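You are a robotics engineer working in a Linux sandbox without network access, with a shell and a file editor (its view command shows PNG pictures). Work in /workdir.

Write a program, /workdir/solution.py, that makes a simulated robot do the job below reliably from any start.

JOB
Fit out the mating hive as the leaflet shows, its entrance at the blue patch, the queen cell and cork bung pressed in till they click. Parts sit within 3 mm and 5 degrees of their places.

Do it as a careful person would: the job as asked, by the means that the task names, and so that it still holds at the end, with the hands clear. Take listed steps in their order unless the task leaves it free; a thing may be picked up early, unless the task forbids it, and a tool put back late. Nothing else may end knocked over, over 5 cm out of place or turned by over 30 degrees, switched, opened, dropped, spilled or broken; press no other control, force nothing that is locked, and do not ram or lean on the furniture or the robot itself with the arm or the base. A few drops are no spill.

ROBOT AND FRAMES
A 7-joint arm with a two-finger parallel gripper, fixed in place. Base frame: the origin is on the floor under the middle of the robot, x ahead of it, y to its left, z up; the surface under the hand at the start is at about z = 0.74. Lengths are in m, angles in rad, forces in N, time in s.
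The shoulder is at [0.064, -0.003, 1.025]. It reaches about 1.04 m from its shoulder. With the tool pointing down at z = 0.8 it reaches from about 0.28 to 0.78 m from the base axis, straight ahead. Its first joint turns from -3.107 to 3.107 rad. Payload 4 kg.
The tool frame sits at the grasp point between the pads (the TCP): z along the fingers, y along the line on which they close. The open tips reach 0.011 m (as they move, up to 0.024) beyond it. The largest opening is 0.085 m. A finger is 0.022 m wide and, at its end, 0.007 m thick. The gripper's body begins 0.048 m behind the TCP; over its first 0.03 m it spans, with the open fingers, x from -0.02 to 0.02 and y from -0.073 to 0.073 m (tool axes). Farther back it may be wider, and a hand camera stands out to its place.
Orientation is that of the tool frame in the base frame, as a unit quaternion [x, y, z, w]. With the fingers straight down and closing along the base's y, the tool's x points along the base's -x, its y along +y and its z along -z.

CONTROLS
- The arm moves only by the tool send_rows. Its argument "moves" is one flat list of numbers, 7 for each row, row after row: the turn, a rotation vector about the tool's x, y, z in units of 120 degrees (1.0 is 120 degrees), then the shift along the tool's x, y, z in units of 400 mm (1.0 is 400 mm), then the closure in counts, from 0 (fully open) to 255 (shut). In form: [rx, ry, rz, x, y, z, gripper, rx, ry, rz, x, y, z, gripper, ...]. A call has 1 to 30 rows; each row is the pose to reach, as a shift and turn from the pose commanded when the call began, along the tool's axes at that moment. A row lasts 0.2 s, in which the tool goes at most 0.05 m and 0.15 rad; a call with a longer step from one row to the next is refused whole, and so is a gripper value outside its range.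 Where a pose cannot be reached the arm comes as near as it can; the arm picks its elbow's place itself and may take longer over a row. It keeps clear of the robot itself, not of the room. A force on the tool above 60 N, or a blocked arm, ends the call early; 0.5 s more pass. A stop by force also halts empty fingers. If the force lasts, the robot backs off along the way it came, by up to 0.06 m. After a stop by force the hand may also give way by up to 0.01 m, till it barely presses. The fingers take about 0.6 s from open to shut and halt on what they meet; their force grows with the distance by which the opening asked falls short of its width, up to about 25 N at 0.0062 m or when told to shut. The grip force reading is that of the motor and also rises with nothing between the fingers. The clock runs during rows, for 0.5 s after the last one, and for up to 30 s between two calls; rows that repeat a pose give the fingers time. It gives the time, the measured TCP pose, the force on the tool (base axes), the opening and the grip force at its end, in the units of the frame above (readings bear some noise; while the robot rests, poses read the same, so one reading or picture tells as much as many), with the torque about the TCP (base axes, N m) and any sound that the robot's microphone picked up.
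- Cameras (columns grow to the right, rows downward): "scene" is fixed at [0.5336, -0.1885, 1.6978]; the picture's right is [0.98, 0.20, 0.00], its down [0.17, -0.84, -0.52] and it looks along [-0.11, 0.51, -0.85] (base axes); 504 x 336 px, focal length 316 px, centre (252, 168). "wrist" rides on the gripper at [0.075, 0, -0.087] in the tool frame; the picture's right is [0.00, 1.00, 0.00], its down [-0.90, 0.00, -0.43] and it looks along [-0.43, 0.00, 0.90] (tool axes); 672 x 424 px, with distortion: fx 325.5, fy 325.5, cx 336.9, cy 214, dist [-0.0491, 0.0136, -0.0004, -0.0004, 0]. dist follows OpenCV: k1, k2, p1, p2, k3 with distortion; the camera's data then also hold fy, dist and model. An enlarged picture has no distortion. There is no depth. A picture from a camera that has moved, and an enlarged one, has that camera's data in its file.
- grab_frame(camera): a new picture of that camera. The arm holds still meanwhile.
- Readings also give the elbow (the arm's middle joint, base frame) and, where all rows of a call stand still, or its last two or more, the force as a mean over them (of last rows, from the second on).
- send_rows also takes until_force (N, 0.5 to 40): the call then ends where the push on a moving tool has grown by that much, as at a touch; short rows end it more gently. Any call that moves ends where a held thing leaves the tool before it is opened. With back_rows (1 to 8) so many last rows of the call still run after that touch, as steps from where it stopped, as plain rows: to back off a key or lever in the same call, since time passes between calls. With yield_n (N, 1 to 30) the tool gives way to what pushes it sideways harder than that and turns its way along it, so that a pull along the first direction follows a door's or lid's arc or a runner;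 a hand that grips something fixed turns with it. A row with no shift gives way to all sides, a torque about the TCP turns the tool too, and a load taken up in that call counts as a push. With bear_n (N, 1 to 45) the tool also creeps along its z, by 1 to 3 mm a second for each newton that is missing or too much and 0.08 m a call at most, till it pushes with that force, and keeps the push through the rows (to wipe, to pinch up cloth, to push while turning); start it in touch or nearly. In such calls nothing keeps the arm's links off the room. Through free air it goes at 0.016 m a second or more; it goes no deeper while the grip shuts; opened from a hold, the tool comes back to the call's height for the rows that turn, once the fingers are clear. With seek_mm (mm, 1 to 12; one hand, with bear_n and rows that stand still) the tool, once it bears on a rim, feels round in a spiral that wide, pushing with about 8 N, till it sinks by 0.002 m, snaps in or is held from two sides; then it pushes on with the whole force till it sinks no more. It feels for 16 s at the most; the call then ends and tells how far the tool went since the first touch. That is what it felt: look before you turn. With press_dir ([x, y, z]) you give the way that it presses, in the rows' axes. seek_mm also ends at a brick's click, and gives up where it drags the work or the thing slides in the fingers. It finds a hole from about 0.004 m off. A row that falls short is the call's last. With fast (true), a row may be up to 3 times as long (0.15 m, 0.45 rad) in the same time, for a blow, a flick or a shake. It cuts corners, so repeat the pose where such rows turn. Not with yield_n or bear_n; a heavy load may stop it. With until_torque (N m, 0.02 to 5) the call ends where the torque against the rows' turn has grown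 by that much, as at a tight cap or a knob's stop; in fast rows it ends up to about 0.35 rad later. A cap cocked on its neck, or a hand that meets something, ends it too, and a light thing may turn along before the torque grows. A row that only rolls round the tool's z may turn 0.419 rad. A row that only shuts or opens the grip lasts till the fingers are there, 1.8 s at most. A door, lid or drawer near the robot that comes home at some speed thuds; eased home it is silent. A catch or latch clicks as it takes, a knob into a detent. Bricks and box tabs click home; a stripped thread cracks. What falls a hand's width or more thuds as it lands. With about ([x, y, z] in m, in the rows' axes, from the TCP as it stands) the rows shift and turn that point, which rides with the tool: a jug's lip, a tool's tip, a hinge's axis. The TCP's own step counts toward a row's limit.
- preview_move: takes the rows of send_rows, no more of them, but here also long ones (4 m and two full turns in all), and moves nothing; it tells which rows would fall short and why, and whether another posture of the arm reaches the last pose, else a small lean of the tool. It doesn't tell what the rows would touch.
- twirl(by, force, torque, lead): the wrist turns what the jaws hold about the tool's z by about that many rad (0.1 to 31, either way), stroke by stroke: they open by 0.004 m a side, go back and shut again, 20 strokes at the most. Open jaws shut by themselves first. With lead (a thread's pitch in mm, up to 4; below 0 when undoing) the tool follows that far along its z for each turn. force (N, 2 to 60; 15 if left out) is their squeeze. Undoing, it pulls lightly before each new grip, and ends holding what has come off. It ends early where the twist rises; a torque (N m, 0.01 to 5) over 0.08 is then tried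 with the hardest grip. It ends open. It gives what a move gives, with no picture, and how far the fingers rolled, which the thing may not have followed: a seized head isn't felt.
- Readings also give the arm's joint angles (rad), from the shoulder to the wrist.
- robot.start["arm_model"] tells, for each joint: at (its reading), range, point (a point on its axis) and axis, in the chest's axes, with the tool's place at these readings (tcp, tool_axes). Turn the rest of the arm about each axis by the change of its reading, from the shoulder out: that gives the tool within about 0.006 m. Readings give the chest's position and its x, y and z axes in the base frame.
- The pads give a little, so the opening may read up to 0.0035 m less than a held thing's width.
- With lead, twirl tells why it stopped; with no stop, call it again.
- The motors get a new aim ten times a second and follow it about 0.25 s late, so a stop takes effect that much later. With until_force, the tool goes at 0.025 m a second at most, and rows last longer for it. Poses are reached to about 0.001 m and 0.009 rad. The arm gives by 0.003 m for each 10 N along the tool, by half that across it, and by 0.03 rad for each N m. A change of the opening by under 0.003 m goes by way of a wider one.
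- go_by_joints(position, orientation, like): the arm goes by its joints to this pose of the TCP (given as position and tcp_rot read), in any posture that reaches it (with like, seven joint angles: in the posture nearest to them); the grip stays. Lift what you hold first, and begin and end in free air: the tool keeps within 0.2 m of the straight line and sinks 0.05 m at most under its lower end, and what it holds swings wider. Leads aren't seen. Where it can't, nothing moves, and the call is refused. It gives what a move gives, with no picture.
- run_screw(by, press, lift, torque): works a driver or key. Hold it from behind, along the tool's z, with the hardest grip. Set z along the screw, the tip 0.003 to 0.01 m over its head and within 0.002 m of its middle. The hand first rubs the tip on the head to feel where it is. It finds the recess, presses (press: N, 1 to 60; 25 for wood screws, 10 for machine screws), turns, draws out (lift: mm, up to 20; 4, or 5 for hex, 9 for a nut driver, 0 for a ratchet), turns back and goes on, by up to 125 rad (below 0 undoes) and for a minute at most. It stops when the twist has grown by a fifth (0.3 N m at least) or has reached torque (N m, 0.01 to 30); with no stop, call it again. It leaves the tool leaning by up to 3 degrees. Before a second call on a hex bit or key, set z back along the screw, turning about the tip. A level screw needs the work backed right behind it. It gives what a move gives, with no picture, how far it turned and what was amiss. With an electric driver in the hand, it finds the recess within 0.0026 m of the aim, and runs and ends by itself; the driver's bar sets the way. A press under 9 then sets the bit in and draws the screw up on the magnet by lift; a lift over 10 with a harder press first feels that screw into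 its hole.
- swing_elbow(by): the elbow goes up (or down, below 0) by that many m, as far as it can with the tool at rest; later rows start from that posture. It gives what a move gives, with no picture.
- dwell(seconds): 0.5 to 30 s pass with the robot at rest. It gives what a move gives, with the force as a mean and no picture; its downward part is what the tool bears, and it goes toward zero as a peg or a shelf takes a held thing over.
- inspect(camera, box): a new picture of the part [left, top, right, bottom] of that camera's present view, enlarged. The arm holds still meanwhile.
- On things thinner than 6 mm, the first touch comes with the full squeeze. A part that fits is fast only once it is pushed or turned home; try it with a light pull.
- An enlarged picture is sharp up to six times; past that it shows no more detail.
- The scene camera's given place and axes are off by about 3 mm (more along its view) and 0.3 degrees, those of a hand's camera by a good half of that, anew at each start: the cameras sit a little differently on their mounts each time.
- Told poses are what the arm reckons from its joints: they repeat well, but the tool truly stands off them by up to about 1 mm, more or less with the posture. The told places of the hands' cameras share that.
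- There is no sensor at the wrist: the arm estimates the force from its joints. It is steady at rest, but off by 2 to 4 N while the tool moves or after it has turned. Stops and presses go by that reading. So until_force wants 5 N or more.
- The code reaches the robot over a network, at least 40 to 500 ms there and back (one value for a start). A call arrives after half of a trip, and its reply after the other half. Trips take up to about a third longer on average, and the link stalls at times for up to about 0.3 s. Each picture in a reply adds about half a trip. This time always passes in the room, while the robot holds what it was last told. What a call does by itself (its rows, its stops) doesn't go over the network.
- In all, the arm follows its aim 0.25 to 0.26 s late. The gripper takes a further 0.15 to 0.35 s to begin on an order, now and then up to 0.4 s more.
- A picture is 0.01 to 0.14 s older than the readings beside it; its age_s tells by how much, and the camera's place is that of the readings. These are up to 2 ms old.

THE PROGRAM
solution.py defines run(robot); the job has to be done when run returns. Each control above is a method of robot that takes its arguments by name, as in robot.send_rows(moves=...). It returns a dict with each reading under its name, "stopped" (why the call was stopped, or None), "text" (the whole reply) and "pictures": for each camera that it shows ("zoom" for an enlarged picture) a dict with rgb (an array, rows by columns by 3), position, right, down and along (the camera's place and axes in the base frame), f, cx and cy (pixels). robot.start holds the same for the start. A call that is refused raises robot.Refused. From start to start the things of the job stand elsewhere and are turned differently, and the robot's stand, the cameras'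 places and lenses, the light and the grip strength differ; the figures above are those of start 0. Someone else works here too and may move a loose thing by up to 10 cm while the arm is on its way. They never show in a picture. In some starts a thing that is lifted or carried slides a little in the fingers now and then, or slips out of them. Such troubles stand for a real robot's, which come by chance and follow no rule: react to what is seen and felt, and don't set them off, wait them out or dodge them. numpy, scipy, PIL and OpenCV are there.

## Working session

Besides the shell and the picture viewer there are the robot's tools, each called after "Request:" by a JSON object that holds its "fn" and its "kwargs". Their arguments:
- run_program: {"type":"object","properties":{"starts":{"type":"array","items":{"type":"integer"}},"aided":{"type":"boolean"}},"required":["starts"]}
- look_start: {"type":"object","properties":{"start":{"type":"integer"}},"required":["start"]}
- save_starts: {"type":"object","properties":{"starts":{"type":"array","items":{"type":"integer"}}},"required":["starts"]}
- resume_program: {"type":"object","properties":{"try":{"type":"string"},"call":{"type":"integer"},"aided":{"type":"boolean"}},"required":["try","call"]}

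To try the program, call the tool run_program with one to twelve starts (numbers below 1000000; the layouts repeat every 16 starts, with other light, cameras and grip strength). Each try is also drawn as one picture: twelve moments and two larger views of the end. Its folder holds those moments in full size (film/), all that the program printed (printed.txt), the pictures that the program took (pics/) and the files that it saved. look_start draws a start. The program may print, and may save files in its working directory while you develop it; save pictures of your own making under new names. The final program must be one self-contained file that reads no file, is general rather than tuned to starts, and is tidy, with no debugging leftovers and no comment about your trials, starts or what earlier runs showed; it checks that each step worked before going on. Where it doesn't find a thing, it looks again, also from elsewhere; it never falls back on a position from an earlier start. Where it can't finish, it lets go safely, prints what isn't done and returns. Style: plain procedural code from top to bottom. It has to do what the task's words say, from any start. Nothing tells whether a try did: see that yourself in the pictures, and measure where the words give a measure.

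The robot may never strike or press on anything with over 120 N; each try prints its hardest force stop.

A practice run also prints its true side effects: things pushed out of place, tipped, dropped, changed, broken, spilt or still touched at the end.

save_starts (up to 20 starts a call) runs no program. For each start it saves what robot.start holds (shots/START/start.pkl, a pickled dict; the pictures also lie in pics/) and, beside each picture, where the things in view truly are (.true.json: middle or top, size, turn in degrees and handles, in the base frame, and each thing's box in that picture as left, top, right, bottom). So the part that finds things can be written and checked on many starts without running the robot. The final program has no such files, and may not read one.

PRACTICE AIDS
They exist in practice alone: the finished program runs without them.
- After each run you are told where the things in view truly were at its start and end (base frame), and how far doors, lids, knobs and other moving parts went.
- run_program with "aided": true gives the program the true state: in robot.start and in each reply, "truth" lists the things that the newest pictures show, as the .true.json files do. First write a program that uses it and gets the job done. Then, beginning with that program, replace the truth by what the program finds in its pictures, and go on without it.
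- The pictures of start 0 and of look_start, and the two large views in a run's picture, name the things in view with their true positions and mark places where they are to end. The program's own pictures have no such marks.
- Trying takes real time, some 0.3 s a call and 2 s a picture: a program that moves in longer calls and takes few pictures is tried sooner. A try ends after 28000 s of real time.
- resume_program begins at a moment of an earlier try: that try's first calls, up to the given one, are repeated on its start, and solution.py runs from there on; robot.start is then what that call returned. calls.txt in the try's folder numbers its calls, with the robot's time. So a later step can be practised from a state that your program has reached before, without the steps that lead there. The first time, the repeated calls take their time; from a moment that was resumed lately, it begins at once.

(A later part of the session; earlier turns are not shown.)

```bash
cd /workdir && ls -la . dev runs tmp && wc -l dev/*.py && cat dev/p1.py
```

```text
.:
total 72
drwxr-xr-x  8 agent agent  4096 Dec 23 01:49 .
drwxr-xr-x 22 root  root   4096 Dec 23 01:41 ..
drwxr-xr-x  2 agent agent  4096 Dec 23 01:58 dev
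drwxr-xr-x  2 agent agent  4096 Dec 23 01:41 pics
drwxr-xr-x 10 agent agent  4096 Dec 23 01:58 runs
drwxr-xr-x 18 agent agent  4096 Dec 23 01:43 shots
-rw-r--r--  1 agent agent 33988 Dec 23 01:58 solution.py
drwxr-xr-x  3 agent agent  4096 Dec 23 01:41 start0
drwxr-xr-x  2 agent agent  4096 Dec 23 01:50 tmp

dev:
total 88
drwxr-xr-x 2 agent agent  4096 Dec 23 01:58 .
drwxr-xr-x 8 agent agent  4096 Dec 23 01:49 ..
-rw-r--r-- 1 agent agent  1103 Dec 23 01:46 e1.py
-rw-r--r-- 1 agent agent  1773 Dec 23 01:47 e2.py
-rw-r--r-- 1 agent agent  2539 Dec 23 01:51 e3.py
-rw-r--r-- 1 agent agent  2195 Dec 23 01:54 e4.py
-rw-r--r-- 1 agent agent  1613 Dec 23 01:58 e5.py
-rw-r--r-- 1 agent agent  2166 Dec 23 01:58 hooks.py
-rw-r--r-- 1 agent agent  2256 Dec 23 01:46 lib0.py
-rw-r--r-- 1 agent agent  5971 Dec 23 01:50 meas.py
-rwxr-xr-x 1 agent agent   121 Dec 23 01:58 mk.sh
-rw-r--r-- 1 agent agent 13476 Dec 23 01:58 p1.py
-rw-r--r-- 1 agent agent  8393 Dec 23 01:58 p2.py
-rw-r--r-- 1 agent agent  8340 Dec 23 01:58 p3.py

runs:
total 40
drwxr-xr-x 10 agent agent 4096 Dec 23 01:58 .
drwxr-xr-x  8 agent agent 4096 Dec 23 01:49 ..
drwxr-xr-x  3 agent agent 4096 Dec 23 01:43 002_start1
drwxr-xr-x  4 agent agent 4096 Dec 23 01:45 003_start0
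drwxr-xr-x  4 agent agent 4096 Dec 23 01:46 004_start0
drwxr-xr-x  4 agent agent 4096 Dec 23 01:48 005_start2
drwxr-xr-x  4 agent agent 4096 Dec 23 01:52 006_start2
drwxr-xr-x  4 agent agent 4096 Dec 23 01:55 007_start15
drwxr-xr-x  4 agent agent 4096 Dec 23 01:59 008_start2
drwxr-xr-x  4 agent agent 4096 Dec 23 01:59 008_start4

tmp:
total 10772
drwxr-xr-x 2 agent agent    4096 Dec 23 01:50 .
drwxr-xr-x 8 agent agent    4096 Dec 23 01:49 ..
-rw-r--r-- 1 agent agent 2414424 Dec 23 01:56 a.png
-rw-r--r-- 1 agent agent 4900339 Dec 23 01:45 all.png
-rw-r--r-- 1 agent agent 3674189 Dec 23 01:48 b.png
-rw-r--r-- 1 agent agent     454 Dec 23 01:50 bodypar.pkl
-rw-r--r-- 1 agent agent     614 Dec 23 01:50 floorpar.pkl
-rw-r--r-- 1 agent agent     710 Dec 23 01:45 m.py
-rw-r--r-- 1 agent agent     511 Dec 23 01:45 mont.py
-rw-r--r-- 1 agent agent     427 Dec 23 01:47 pm.py
-rw-r--r-- 1 agent agent     859 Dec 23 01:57 t.py
   18 dev/e1.py
   34 dev/e2.py
   36 dev/e3.py
   32 dev/e4.py
   33 dev/e5.py
   42 dev/hooks.py
   45 dev/lib0.py
  105 dev/meas.py
  325 dev/p1.py
  149 dev/p2.py
  184 dev/p3.py
 1003 total
"""Fit out the mating hive as its leaflet shows.

Every part has a small model (solids and edges).  The models are searched for
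and fitted in the hand camera's pictures: on the table before a part is picked
up, in the fingers before it is put in, and in the hive afterwards.

Lengths are in mm and angles in degrees.  A pose is a 4 x 4 matrix.  A part's
own frame lies in the middle of its foot.  The hive's frame lies on the floor
board under the middle of the body, x toward the feeder, -y toward the entrance.
"""
import cv2
import numpy as np
from scipy.ndimage import gaussian_filter1d
from scipy.spatial import ConvexHull
from scipy.spatial.transform import Rotation

# What is known about the robot and the things while the program runs.
state = {}


# ---------------------------------------------------------------- poses

def shift(x=0.0, y=0.0, z=0.0):
    pose = np.eye(4)
    pose[:3, 3] = x, y, z
    return pose


def turn(x=0.0, y=0.0, z=0.0):
    pose = np.eye(4)
    pose[:3, :3] = cv2.Rodrigues(np.radians([x, y, z]).astype(float))[0]
    return pose


def inverse(pose):
    return np.linalg.inv(pose)


def apply(pose, points):
    return np.asarray(points, float) @ pose[:3, :3].T + pose[:3, 3]


def rotation_of(pose):
    return Rotation.from_matrix(pose[:3, :3]).as_rotvec(degrees=True)


def length(vectors):
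    return np.linalg.norm(vectors, axis=-1)


def unit(vectors):
    return np.asarray(vectors, float) / (length(vectors)[..., None] + 1e-12)


def heading(vector):
    return float(np.degrees(np.arctan2(vector[1], vector[0])))


def angle_between(a, b):
    return float(np.degrees(np.arccos(np.clip(unit(a) @ unit(b), -1, 1))))


def wrap(angle):
    return (angle + 180.0) % 360.0 - 180.0


def sin(angle):
    return np.sin(np.radians(angle))


def cos(angle):
    return np.cos(np.radians(angle))


def blend(a, b, share):
    pose = a @ turn(*(rotation_of(inverse(a) @ b) * share))
    pose[:3, 3] += (b[:3, 3] - a[:3, 3]) * share
    return pose


UP = np.array([0.0, 0.0, 1.0])
DOWN = turn(x=180)
TABLE = 740.0
FLOOR_HEIGHT = 28.0


# ---------------------------------------------------------------- shapes

def rectangle(x0, x1, y0, y1, z):
    return np.array([(x0, y0, z), (x1, y0, z), (x1, y1, z), (x0, y1, z)], float)


def centred(half_x, half_y, z, x=0.0, y=0.0):
    return rectangle(x - half_x, x + half_x, y - half_y, y + half_y, z)


def circle(radius, z, x=0.0, count=32):
    angles = np.arange(count) * 360.0 / count
    return np.stack([x + radius * cos(angles), radius * sin(angles), np.full(count, z)], 1)


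def outline(*rings):
    return [(a, b) for ring in rings for a, b in zip(ring, np.roll(ring, -1, 0))]


def cage(low, high):
    return outline(low, high) + list(zip(low, high))


def solid(*rings):
    """A convex solid: its corners and the planes of its faces."""
    corners = np.concatenate(rings)
    planes = np.unique(ConvexHull(corners).equations.round(5), axis=0)
    return {"corners": corners, "planes": planes}


def box(x0, x1, y0, y1, z0, z1):
    return solid(rectangle(x0, x1, y0, y1, z0), rectangle(x0, x1, y0, y1, z1))


def drum(radius, z0, z1):
    return solid(circle(radius, z0, count=16), circle(radius, z1, count=16))


def dotted(edges, spacing):
    """Points along edges, with the edges' directions."""
    points, ways = [np.zeros((0, 3))], [np.zeros((0, 3))]
    for a, b in np.array(edges, float).reshape(-1, 2, 3):
        count = max(1, int(length(b - a) / spacing))
        points.append(a + (b - a) * (np.arange(count)[:, None] + 0.5) / count)
        ways.append(np.tile(unit(b - a), (count, 1)))
    return np.concatenate(points), np.concatenate(ways)


def model(solids, edges=(), spacing=2.5, barrels=()):
    """Barrels (radius, z0, z1) are round sides, whose outline depends on the eye."""
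    corners = np.concatenate([piece["corners"] for piece in solids])
    low, high = corners.min(0), corners.max(0)
    return {"solids": solids, "dots": dotted(edges, spacing), "spacing": spacing, "barrels": barrels,
            "corners": corners, "low": low, "high": high, "middle": (low + high) / 2}


def floor_model():
    cleats = [box(x - 6, x + 6, -40, 40, 0, 10) for x in (-137, 137)]
    cleats += [box(x - 18, x + 18, y - 5.5, y + 5.5, 0, 10) for x in (-103, 103) for y in (-74.4, 74.4)]
    edges = outline(rectangle(-142, 142, -114, 80, 0), rectangle(-75, 5, -111.5, -86.5, 0),
                    centred(50.8, 35.8, 0, x=-35))
    return model([box(-142, 142, -114, 80, -28, -5)] + cleats, edges)


def grille_model():
    slots = [centred(1.85, 4.2, 4, x=0.4 + 5.95 * (i - 7.5), y=10.1 * (j - 2.5))
             for i in range(16) for j in range(6)]
    edges = outline(centred(50, 35, 4), centred(20, 4, 17), *slots)
    return model([box(-50, 50, -35, 35, 0, 4), box(-20, 20, -4, 4, 3, 17)], edges, spacing=4.3)


def body_model():
    solids = [box(-130, -119, -68, 68, 0, 100), box(119, 130, -68, 68, 0, 100)]
    edges = cage(centred(130, 68, 0), centred(130, 68, 100)) + outline(centred(119, 62, 100))
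    spacers = [(x - 6.8, x + 6.8) for x in (-82.5, -49.5, -16.5, 16.5)] + [(-119, -108.7), (42.7, 54.5), (61, 119)]
    for side in (-1, 1):
        solids += [box(-130, 130, 62 * side, 68 * side, 0, 100), box(-130, 130, 56 * side, 68 * side, 0, 88)]
        edges += [((-119, 56 * side, z), (119, 56 * side, z)) for z in (0, 88)]
        for x0, x1 in spacers:
            solids.append(box(x0, x1, 56 * side, 63 * side, 87, 97))
            edges += outline(rectangle(x0, x1, 56 * side, 62 * side, 96.5))[0:2]
            edges += [((x0, 56 * side, 96.5), (x0, 62 * side, 96.5))]
            edges += [((x, 56 * side, 88), (x, 56 * side, 96.5)) for x in (x0, x1)]
        for x0 in (51, 60.5):
            solids.append(box(x0, x0 + 4, 51 * side, 57 * side, 0, 86))
            edges += [((x, 51 * side, 0), (x, 51 * side, 83)) for x in (x0, x0 + 4)]
        solids.append(box(-35 + 22.7 * side, -35 + 28 * side, -78, -67, 0, 25))
        solids.append(box(-35 + 17 * side, -35 + 28 * side, -78, -75, 0, 25))
        edges += outline(rectangle(-35 + 17 * side, -35 + 28 * side, -78, -75, 25))
        edges += [((119 * side, -56, 0), (119 * side, 56, 0))]
    return model(solids, edges, spacing=2.8)


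def slab_model(half_x, half_y, height, bevel, spacing):
    """An upright block with bevels round its top and its foot."""
    foot, top = centred(half_x - bevel, half_y - bevel, 0), centred(half_x - bevel, half_y - bevel, height)
    low, high = centred(half_x, half_y, bevel), centred(half_x, half_y, height - bevel)
    return model([solid(foot, low, high, top)], cage(low, high) + outline(top), spacing)


def tub_model():
    solids = [box(-25, 25, -53, 53, 0, 3)]
    for side in (-1, 1):
        solids += [box(22 * side, 25 * side, -53, 53, 0, 92), box(-25, 25, 50 * side, 53 * side, 0, 92)]
    return model(solids, cage(centred(25, 53, 0), centred(25, 53, 92)) + cage(centred(22, 50, 3), centred(22, 50, 92)))


def frame_model():
    edges = cage(centred(8.9, 60.9, 70.2), centred(8.9, 60.9, 79.8)) + cage(centred(6, 50, 0), centred(6, 50, 70))
    edges += [((x, y, 6), (x, y, 70)) for x in (-6, 6) for y in (-42, 42)]
    return model([box(-9, 9, -61, 61, 70, 80), box(-6, 6, -50, 50, 0, 72)], edges, spacing=2.0)


def crown_model():
    edges = outline(centred(135, 73, 12), centred(10, 30, 26, x=10), circle(7.35, 12, x=-49.5), circle(13.2, 12, x=91))
    return model([box(-135, 135, -73, 73, 0, 12), box(0, 20, -30, 30, 10, 26)], edges)


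def roof_model():
    edges = cage(centred(143, 81, 0), centred(143, 81, 42)) + outline(centred(60, 10, 58))
    return model([box(-143, 143, -81, 81, 0, 42), box(-60, 60, -10, 10, 40, 58)], edges)


def bung_model():
    return model([drum(13, 0, 12), drum(17, 10, 19), drum(16, 12, 20)], outline(circle(16, 20), circle(17, 19)),
                 spacing=1.5, barrels=[(17, 10, 19)])


def cell_model():
    edges = outline(circle(12, 37.5), circle(12, 26), circle(7, 18.5, count=16), circle(5, 16, count=16),
                    circle(3, 0, count=12))
    return model([drum(12, 26, 38), drum(7, 18.5, 28), drum(5, 5, 20), drum(3, 0, 7)], edges,
                 spacing=1.1, barrels=[(12, 26, 37), (7, 18.5, 26), (5, 5, 16)])


def leaflet_model():
    low, high = rectangle(-210, 210, -96.5, 96.5, 0), rectangle(-210, 210, 37, 40, 265)
    return model([solid(low, high)], outline(np.array([low[0], low[1], high[1], high[0]])), spacing=8)


def holders_model():
    """The frame rack, the gate's stand and the cell's block, in the hive's frame."""
    return model([box(170, 425, -68, 68, -28, -20), box(-42, 12, -238, -222, -28, -4),
                  box(-131, -99, -161, -129, -28, 1), box(396, 408, -60, 60, -22, 0)]
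                 + [box(x - 11, x + 11, -56, 56, -22, 0) for x in RACK_SLOTS])


RACK_SLOTS = (195, 235, 275, 315, 355)
MODELS = {"floor": floor_model(), "grille": grille_model(), "body": body_model(),
          "gate": slab_model(22, 3, 52, 1, 1.0), "excluder": slab_model(2, 54.5, 96, 0.7, 2.0),
          "tub": tub_model(), "fondant": slab_model(18, 45, 80, 2.7, 2.0), "frame": frame_model(),
          "crown": crown_model(), "bung": bung_model(), "cell": cell_model(), "roof": roof_model(),
          "leaflet": leaflet_model(), "holders": holders_model(),
          "robot": model([drum(62, 0, 400), box(-200, 130, -160, 160, -50, 10)])}


def kind_of(name):
    return name.split()[0]


def model_of(name):
    return MODELS[kind_of(name)]


def tip_reach(opening):
    """How far the finger tips stand beyond the TCP."""
    return -32.6 + np.sqrt(57.15 ** 2 - (opening / 2 - 4.9) ** 2)


def hand_model(opening):
    """The gripper with camera and wrist in the tool's frame; 'skin' are points on it."""
    opening = int(round(opening))
    hands = state.setdefault("hands", {})
    if opening not in hands:
        pad, tip = opening / 2, tip_reach(opening)
        pieces = [(circle(30, -62, count=12) * (0.7, 1.3, 1), circle(40, -85, count=12), 12),
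                  (centred(20, 20, -48), centred(20, 38, -70), 10),
                  (circle(40, -85, count=12), circle(48, -150, count=12), 20),
                  (circle(48, -150, count=12), circle(55, -350, count=12), 30),
                  (rectangle(58, 98, -22, 22, -77), rectangle(50, 108, -22, 22, -125), 12),
                  (rectangle(40, 82, -47, 47, -135), rectangle(40, 82, -47, 47, -180), 20),
                  (rectangle(-70, -35, -25, 25, -85), rectangle(-70, -35, -25, 25, -140), 14)]
        for side in (-1, 1):
            for half, (a0, a1, za), (b0, b1, zb), spacing in (
                    (11, (pad, pad + 7, tip), (pad, pad + 7, tip - 38), 3),
                    (8, (pad + 6, pad + 11, tip - 6), (pad + 6, pad + 13, tip - 12), 4),
                    (8, (pad + 6, pad + 13, tip - 12), (pad + 6, pad + 15, tip - 38), 5),
                    (14, (pad + 2, pad + 16, tip - 36), (pad + 2, pad + 33, tip - 56), 7),
                    (19.5, (pad + 2, pad + 14, tip - 39), (7, 19, -77), 7),
                    (14, (pad + 18, pad + 33, tip - 54), (45, 56 + opening / 5, -80), 9)):
                pieces.append((rectangle(-half, half, a0 * side, a1 * side, za),
                               rectangle(-half, half, b0 * side, b1 * side, zb), spacing))
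        hands[opening] = model([solid(a, b) for a, b, _ in pieces])
        hands[opening]["skin"] = np.concatenate(
            [hands[opening]["corners"]] + [dotted(cage(a, b), spacing)[0] for a, b, spacing in pieces])
    return hands[opening]


def skin_of(name):
    """Points on the box round a part."""
    (x0, y0, z0), (x1, y1, z1) = model_of(name)["low"], model_of(name)["high"]
    low, high = rectangle(x0, x1, y0, y1, z0), rectangle(x0, x1, y0, y1, z1)
    ribs = [((x, y0, z0), (x, y1, z0)) for x in np.arange(x0, x1, 25)]
    return np.concatenate([low, high, dotted(cage(low, high) + ribs, 10)[0]])


def clearance(points, skip=(), enough=25.0):
    """The least distance from the points to the known things, up to enough."""
    least = enough
    for name, pose in state["places"].items():
        if name in skip:
            continue
        shape = model_of(name)
        local = apply(inverse(pose), points)
        local = local[((local > shape["low"] - least) & (local < shape["high"] + least)).all(1)]
        for piece in shape["solids"] if len(local) else ():
            least = min(least, (local @ piece["planes"][:, :3].T + piece["planes"][:, 3]).max(1).min())
    return least


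def hidden(eye, points, screens):
    """Which points lie behind one of the screens, given as (model, pose, growth)."""
    behind = np.zeros(len(points), bool)
    for shape, pose, growth in screens:
        back = inverse(pose)
        local, origin = apply(back, points), apply(back, eye)
        ways = origin - local + 1e-9
        near, far = (shape["low"] - 2 - local) / ways, (shape["high"] + 2 - local) / ways
        chosen = np.flatnonzero(np.maximum(np.minimum(near, far).max(1), 0) < np.maximum(near, far).min(1))
        for piece in shape["solids"] if len(chosen) else ():
            normals, offsets = piece["planes"][:, :3], piece["planes"][:, 3] - growth
            rate = ways[chosen] @ normals.T + 1e-12
            crossing = -(local[chosen] @ normals.T + offsets) / rate
            enters = np.where(rate < 0, crossing, 0).max(1).clip(0)
            leaves = np.where(rate > 0, crossing, 1).min(1).clip(None, 1)
            behind[chosen[enters < leaves]] = True
    return behind
```

```bash
cd /workdir && cat dev/p2.py dev/p3.py
```

```text
# ---------------------------------------------------------------- pictures

def view_of(picture):
    """A picture without distortion, with the pose that its camera is told to have."""
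    rgb, focal = np.ascontiguousarray(picture["rgb"]), picture["f"]
    centre = np.array([picture["cx"], picture["cy"]]) - 0.5
    if picture.get("dist") is not None:
        lens = np.array([[focal, 0, centre[0]], [0, focal, centre[1]], [0, 0, 1]])
        rgb = cv2.undistort(rgb, lens, np.array(picture["dist"], float))
    told = shift(*(np.array(picture["position"]) * 1000))
    told[:3, :3] = Rotation.from_matrix(np.array([picture["right"], picture["down"], picture["along"]]).T).as_matrix()
    smooth = cv2.GaussianBlur(rgb.astype(np.float32), (0, 0), 0.8)
    return {"rgb": smooth, "focal": focal, "centre": centre, "size": np.array(rgb.shape[1::-1]),
            "camera": told, "screens": []}


def project(view, points):
    local = apply(inverse(view["camera"]), points)
    depth = np.maximum(local[..., 2], 1.0)
    return local[..., :2] / depth[..., None] * view["focal"] + view["centre"], depth


def in_frame(view, pixels, border=4):
    return ((pixels > border) & (pixels < view["size"] - 1 - border)).all(-1)


def sample(image, pixels):
    pixels = pixels.astype(np.float32)
    return cv2.remap(image, pixels[..., 0], pixels[..., 1], cv2.INTER_LINEAR, borderMode=cv2.BORDER_REPLICATE)


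def snap(points=None, margin=12.0):
    """A picture from the hand, enlarged round the given points."""
    lens = dict(state["lens"], camera=state["tool"] @ state["mount"])
    size, half, middle = lens["size"], lens["size"] / 2, lens["size"] / 2
    if points is not None:
        pixels, depth = project(lens, points)
        spare = (margin * lens["focal"] / depth)[:, None]
        low, high = (pixels - spare).min(0).clip(0, size), (pixels + spare).max(0).clip(0, size)
        half = size / 2 * np.clip(((high - low) / size).max(), 0.22, 1.0)
        middle = np.clip((low + high) / 2, half, size - half)
    corners = [int(round(value)) for value in (*(middle - half), *(middle + half))]
    view = view_of(state["robot"].inspect(camera="wrist", box=corners)["pictures"]["zoom"])
    view["tool"] = view["camera"] @ inverse(state["told mount"])
    view["camera"] = view["tool"] @ state["mount"]
    view["screens"] = [(hand_model(state["opening"]), view["tool"], 1.0)]
    return view


def screens_for(name):
    return [(model_of(other), pose, -0.4) for other, pose in state["places"].items() if other != name]


def visible_dots(name, pose, view, screens):
    """The points on a thing's edges that the view shows, and the edges' directions."""
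    shape, eye = model_of(name), view["camera"][:3, 3]
    points, ways = shape["dots"]
    local_eye = apply(inverse(pose), eye)
    for radius, z0, z1 in shape["barrels"]:
        if length(local_eye[:2]) > 2 * radius:
            spread = np.degrees(np.arccos(radius / length(local_eye[:2])))
            sides = [[(radius * cos(a), radius * sin(a), z) for z in (z0, z1)]
                     for a in (heading(local_eye) - spread, heading(local_eye) + spread)]
            more = dotted(sides, shape["spacing"])
            points, ways = np.concatenate([points, more[0]]), np.concatenate([ways, more[1]])
    points, ways = apply(pose, points), ways @ pose[:3, :3].T
    keep = in_frame(view, project(view, points)[0]) & (length(np.cross(ways, unit(points - eye))) > 0.1)
    points, ways = points[keep], ways[keep]
    keep = ~hidden(eye, points, [(shape, pose, -0.4)] + view["screens"] + screens)
    return points[keep], ways[keep]


def edge_profiles(view, points, ways, pivot, spread, reach):
    """Look for edges across each model edge, and tell how the pose moves it."""
    pixels, depth = project(view, points)
    step = project(view, points + 0.1 * ways)[0] - pixels
    along = unit(step)
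    across = along[:, ::-1] * (1, -1)
    rays = (pixels - view["centre"]) / view["focal"]
    pull = np.c_[across, -(across * rays).sum(1)] * (view["focal"] / depth)[:, None] @ view["camera"][:3, :3].T
    twist = np.cross(points - pivot[:3, 3], pull) * np.pi / 180
    slopes = np.c_[pull @ pivot[:3, :3], twist @ pivot[:3, :3]] * spread
    half = int(np.clip(reach * np.percentile(length(slopes), 90) + 6, 6, 90))
    offsets = np.arange(-half - 2, half + 3, dtype=float)
    lines = pixels[:, None] + across[:, None] * offsets[None, :, None]
    strip = sum(sample(view["rgb"], lines + along[:, None] * k) for k in (-3, -1.5, 0, 1.5, 3)) / 5
    rise = length(strip[:, 2:] - strip[:, :-2])
    left, here, right = rise[:, :-2], rise[:, 1:-1], rise[:, 2:]
    faint = 2.0 + 0.02 * strip[:, 2:-2].mean(2) + 1.2 * np.median(rise)
    strength = here ** 2 / (here ** 2 + faint ** 2) * ((here > left) & (here >= right)) * in_frame(view, lines[:, 2:-2], 2)
    exact = offsets[2:-2] + (0.5 * (left - right) / np.minimum(left - 2 * here + right, -1e-6)).clip(-0.5, 0.5)
    return {"slopes": slopes, "strength": strength, "exact": exact, "half": half,
            "scale": np.median(length(pull)), "share": (length(step) * 10 / length(pull)).clip(0.3, 1)}


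def pull_to_edges(profiles, moves, home, blurs, trust):
    """Let trial moves of a pose slide to the nearest edges; gives moves, scores and the best one's firmness."""
    for blur in blurs:
        tables = []
        for found in profiles:
            sigma = max(0.7, blur * found["scale"])
            weight = gaussian_filter1d(found["strength"], sigma, axis=1, mode="constant")
            target = gaussian_filter1d(found["strength"] * found["exact"], sigma, axis=1, mode="constant")
            tables.append((sigma, weight * sigma * 2.507, target / (weight + 1e-9)))
        for _ in range(3):
            firmness = np.tile(np.eye(6), (len(moves), 1, 1))
            drift = np.tile(home, (len(moves), 1))
            matched = np.zeros(len(moves))
            for found, (sigma, weight, target) in zip(profiles, tables):
                slopes, rows = found["slopes"], np.arange(len(found["slopes"]))
                columns = np.rint(moves @ slopes.T + found["half"]).astype(int).clip(0, 2 * found["half"])
                near = weight[rows, columns]
                matched += near.clip(0, 1) @ found["share"]
                near = near / (near + 0.3) * found["share"] * trust / sigma ** 2
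                firmness += (near @ (slopes[:, :, None] * slopes[:, None]).reshape(-1, 36)).reshape(-1, 6, 6)
                drift += (near * target[rows, columns]) @ slopes
            moves = np.linalg.solve(firmness, drift[..., None])[..., 0]
    best = np.argmax(matched * trust * 3 - 0.5 * ((moves - home) ** 2).sum(1))
    return moves[best], matched[best] / sum(found["share"].sum() for found in profiles), firmness[best]


def fit(name, pose, views, spread, pivot=None, screens=None):
    """Fit a thing's edges to the views.

    spread is how far the pose may be off: along and about the axes of the pivot.
    Gives the pose, the share of its edges that were found, and its firmness.
    """
    spread = np.maximum(np.array(spread, float), 1e-3)
    shape = model_of(name)
    pivot = shift(*apply(pose, shape["middle"])) if pivot is None else pivot
    screens = screens_for(name) if screens is None else screens
    trust = shape["spacing"] / 20
    widest = max(spread[:3].max(), np.radians(spread[3:].max()) * length(shape["high"] - shape["low"]) / 2)
    starts = np.random.default_rng(0).normal(size=(80, 6)) * np.linspace(0, 1.6, 80)[:, None] ** 0.5
    total, support, firmness = np.zeros(6), 0.0, np.eye(6)
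    for moves, reach, first_blur in ((starts, 3.0, 0.3 * widest), (0.15 * starts[::4], 0.6, 0.05 * widest),
                                     (starts[:1], 0.1, 0.0)):
        dots = [(view, *visible_dots(name, pose, view, screens)) for view in views]
        profiles = [edge_profiles(*seen, pivot, spread, reach) for seen in dots if len(seen[1]) > 5]
        if not profiles:
            return pose, 0.0, firmness
        blurs = [first_blur * 0.6 ** k for k in range(8) if first_blur * 0.6 ** k > 0.3] + [0.25]
        move, support, firmness = pull_to_edges(profiles, moves, -total, blurs, trust)
        total = total + move
        moved = pivot @ shift(*(move * spread)[:3]) @ turn(*(move * spread)[3:])
        pose, pivot = moved @ inverse(pivot) @ pose, moved
    return pose, support, firmness / np.outer(spread, spread)


# ---------------------------------------------------------------- moving the arm

SHOULDER = np.array([60.0, 0.0, 1025.0])
UPPER_ARM, FOREARM, HAND = 421.0, 314.5, 309.5


def take_readings(reply):
    tool = shift(*(np.array(reply["position"]) * 1000))
    tool[:3, :3] = Rotation.from_quat(reply["tcp_rot"]).as_matrix()
    state.update(tool=tool, opening=reply["opening"] * 1000, joints=reply["joint angles"],
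                 force=np.array(reply["wrist_force"]), reply=reply)


def posture(pose):
    """Joint angles for a pose with the elbow up, or None out of reach."""
    wrist = pose[:3, 3] - HAND * pose[:3, 2] - SHOULDER
    span = length(wrist)
    if not 250 < span < 726 or length(wrist[:2]) < 150:
        return None
    rise = 90 - angle_between(wrist, UP)
    shoulder = 90 - rise - np.degrees(np.arccos((UPPER_ARM ** 2 + span ** 2 - FOREARM ** 2) / (2 * UPPER_ARM * span)))
    elbow = np.degrees(np.arccos((span ** 2 - UPPER_ARM ** 2 - FOREARM ** 2) / (2 * UPPER_ARM * FOREARM)))
    local = turn(y=-shoulder - elbow) @ turn(z=-heading(wrist)) @ pose
    bend = angle_between(local[:3, 2], UP)
    if not 12 < bend < 113 or abs(heading(local[:3, 2])) > 100:
        return None
    return np.array([-heading(wrist), shoulder, 0, elbow, -heading(local[:3, 2]), bend,
                     wrap(heading(pose[:3, 0]) - heading(wrist))])


def polar(pose):
    """A pose as bearing, radius, height, roll, and lean across and along the radius."""
    spoke = pose[:3, 3] - SHOULDER
    local = turn(z=-heading(spoke)) @ pose
    lean = unit(np.cross(-UP, local[:3, 2])) * angle_between(-UP, local[:3, 2])
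    roll = heading((turn(*-lean) @ local)[:3, 0])
    return np.array([heading(spoke), length(spoke[:2]), pose[2, 3], roll, lean[0], lean[1]])


def from_polar(values):
    bearing, radius, height, roll, lean_x, lean_y = values
    return (shift(*SHOULDER[:2]) @ turn(z=bearing) @ shift(radius, 0, height)
            @ turn(lean_x, lean_y) @ turn(z=roll) @ DOWN)


def send(poses, **options):
    """Send the tool through the poses.  Gives why it stopped early, or None."""
    for first in range(0, len(poses), 30):
        batch, moves = poses[first:first + 30], []
        for pose in batch:
            step = inverse(state["aim"]) @ pose
            moves += [*(rotation_of(step) / 120), *(step[:3, 3] / 400), state["closure"]]
        take_readings(state["robot"].send_rows(moves=[float(value) for value in moves], **options))
        if state["reply"]["stopped"]:
            line = [blend(a, b, share) for a, b in zip([state["aim"]] + batch, batch) for share in np.linspace(0, 1, 60)]
            nearest = min(line, key=lambda pose: pose_gap(pose, state["tool"]))
            state["aim"] = nearest if pose_gap(nearest, state["tool"]) < 3 else state["tool"]
            return state["reply"]["stopped"]
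        state["aim"] = batch[-1]
    return None


def pose_gap(a, b):
    """How far apart two poses are; a degree counts as 2 mm."""
    return float(np.hypot(length(a[:3, 3] - b[:3, 3]), 2 * length(rotation_of(inverse(a) @ b))))


def paced(path, stride):
    """Rows along a path that start and end gently."""
    cost = np.cumsum([0] + [max(length(a[:3, 3] - b[:3, 3]) / stride, length(rotation_of(inverse(a) @ b)) / 7.5, 1e-6)
                            for a, b in zip(path, path[1:])])
    count = 1
    while True:
        speeds = np.minimum(np.minimum(np.arange(count) + 1, count - np.arange(count)) / 3, 1)
        if speeds.sum() >= cost[-1]:
            break
        count += 1
    marks = np.interp(np.cumsum(speeds) / speeds.sum() * cost[-1], cost, np.arange(len(path)))
    legs = np.minimum(marks.astype(int), len(path) - 2)
    return [blend(path[leg], path[leg + 1], mark - leg) for leg, mark in zip(legs, marks)]


def move(pose, stride=25.0, rest=0, **options):
    """Go straight to a pose."""
    return send(paced([state["aim"], pose], stride) + [pose] * rest, **options)


def feel(pose, force=7.0, stride=4.0):
    """Go slowly toward a pose till something pushes back."""
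    count = int(np.ceil(pose_gap(state["aim"], pose) / stride + 1e-6))
    return send([blend(state["aim"], pose, (k + 1) / count) for k in range(count)], until_force=force)


def grip(opening):
    state["closure"] = float(np.clip(255 * (1 - opening / 85), 0, 255))
    send([state["aim"]] * 2)


def moving_skin():
    """Points on the hand and on what it holds, in the tool's frame."""
    skin = hand_model(max(state["opening"], 85 * (1 - state["closure"] / 255)))["skin"][::3]
    if state["held"]:
        name, in_hand = state["held"]
        skin = np.concatenate([skin, apply(in_hand, skin_of(name))])
    return skin


def route(goal):
    """A free path to the goal: up, round the robot, and down."""
    start, end, skin = polar(state["aim"]), polar(goal), moving_skin()
    roll = np.degrees(state["joints"][6])
    start[3] = roll + wrap(start[3] - roll)
    if abs(start[3] + wrap(end[3] - start[3])) < 195:
        end[3] = start[3] + wrap(end[3] - start[3])
    for margin in (15, 8, 3):
        for lift in (0, 20, 45, 70, 100, 140, 190, 250):
            for radius in (900, 600, 500, 420):
                corners = np.array([start, start, start, end, end, end])
                corners[1:5, 2] = max(start[2], end[2]) + lift
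                corners[2:4, 1] = corners[2:4, 1].clip(None, radius)
                for k in (1, 4):
                    while posture(from_polar(corners[k])) is None and corners[k, 2] > corners[0 if k == 1 else 5, 2]:
                        corners[k, 2] -= 10
                path, free = [state["aim"]], True
                for leg, (a, b) in enumerate(zip(corners, corners[1:])):
                    count = int(np.ceil((np.abs(b - a) / (2.5, 20, 20, 6, 5, 5)).max()))
                    for k in range(count if free else 0):
                        path.append(from_polar(a + (b - a) * (k + 1) / count))
                        if leg in (1, 2, 3) and (posture(path[-1]) is None
                                                 or clearance(apply(path[-1], skin), enough=margin) < margin):
                            free = False
                            break
                if free:
                    return path + [goal]
    return None


def go_by_joints(pose):
    """Let the arm find a fresh posture with the elbow up."""
    like = np.radians(posture(pose)).clip(-2.9, 2.9)
    try:
        take_readings(state["robot"].go_by_joints(
            position=(pose[:3, 3] / 1000).tolist(), like=like.tolist(),
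            orientation=Rotation.from_matrix(pose[:3, :3]).as_quat().tolist()))
    except state["robot"].Refused:
        return False
    state["aim"] = state["tool"] if state["reply"]["stopped"] else pose
    return not state["reply"]["stopped"]


def travel(goal, opening=None):
    """Go to a pose through free air, and tell whether the tool got there."""
    if opening is not None:
        state["closure"] = 255 * (1 - opening / 85)
    for _ in range(3):
        path = [state["aim"], goal] if pose_gap(state["aim"], goal) < 12 else route(goal)
        if path is None:
            return False
        if send(paced(path, 30.0 if state["held"] else 45.0) + [goal] * 2):
            return False
        if pose_gap(state["tool"], goal) < 2.5:
            return True
        state["aim"] = state["tool"]
    return False


def viewpoint(target, distance, direction=UP, aim=10.0):
    """A tool pose from which the camera sees the target from about the given direction."""
    inward = unit(np.r_[SHOULDER[:2] - target[:2], 0])
    roll_now, choices = polar(state["aim"])[3], []
    for slant in (0, 0.15, -0.15, 0.3, -0.3, 0.5, 0.8):
        ray = -unit(unit(direction) + slant * inward)
        lean = turn(*(unit(np.cross(-UP, ray)) * angle_between(-UP, ray)))
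        for roll in range(-165, 166, 15):
            camera = shift(*(target - distance * ray)) @ lean @ turn(z=heading(-inward) + roll - 90) @ DOWN @ turn(x=-aim)
            pose = camera @ inverse(state["mount"])
            if posture(pose) is not None:
                choices.append((200 * abs(slant) + 0.1 * abs(roll - roll_now) + angle_between(pose[:3, 2], -UP), pose))
    for _, pose in sorted(choices, key=lambda choice: choice[0]):
        if clearance(apply(pose, hand_model(85)["skin"][::3])) > 20:
            return pose
    return None
```

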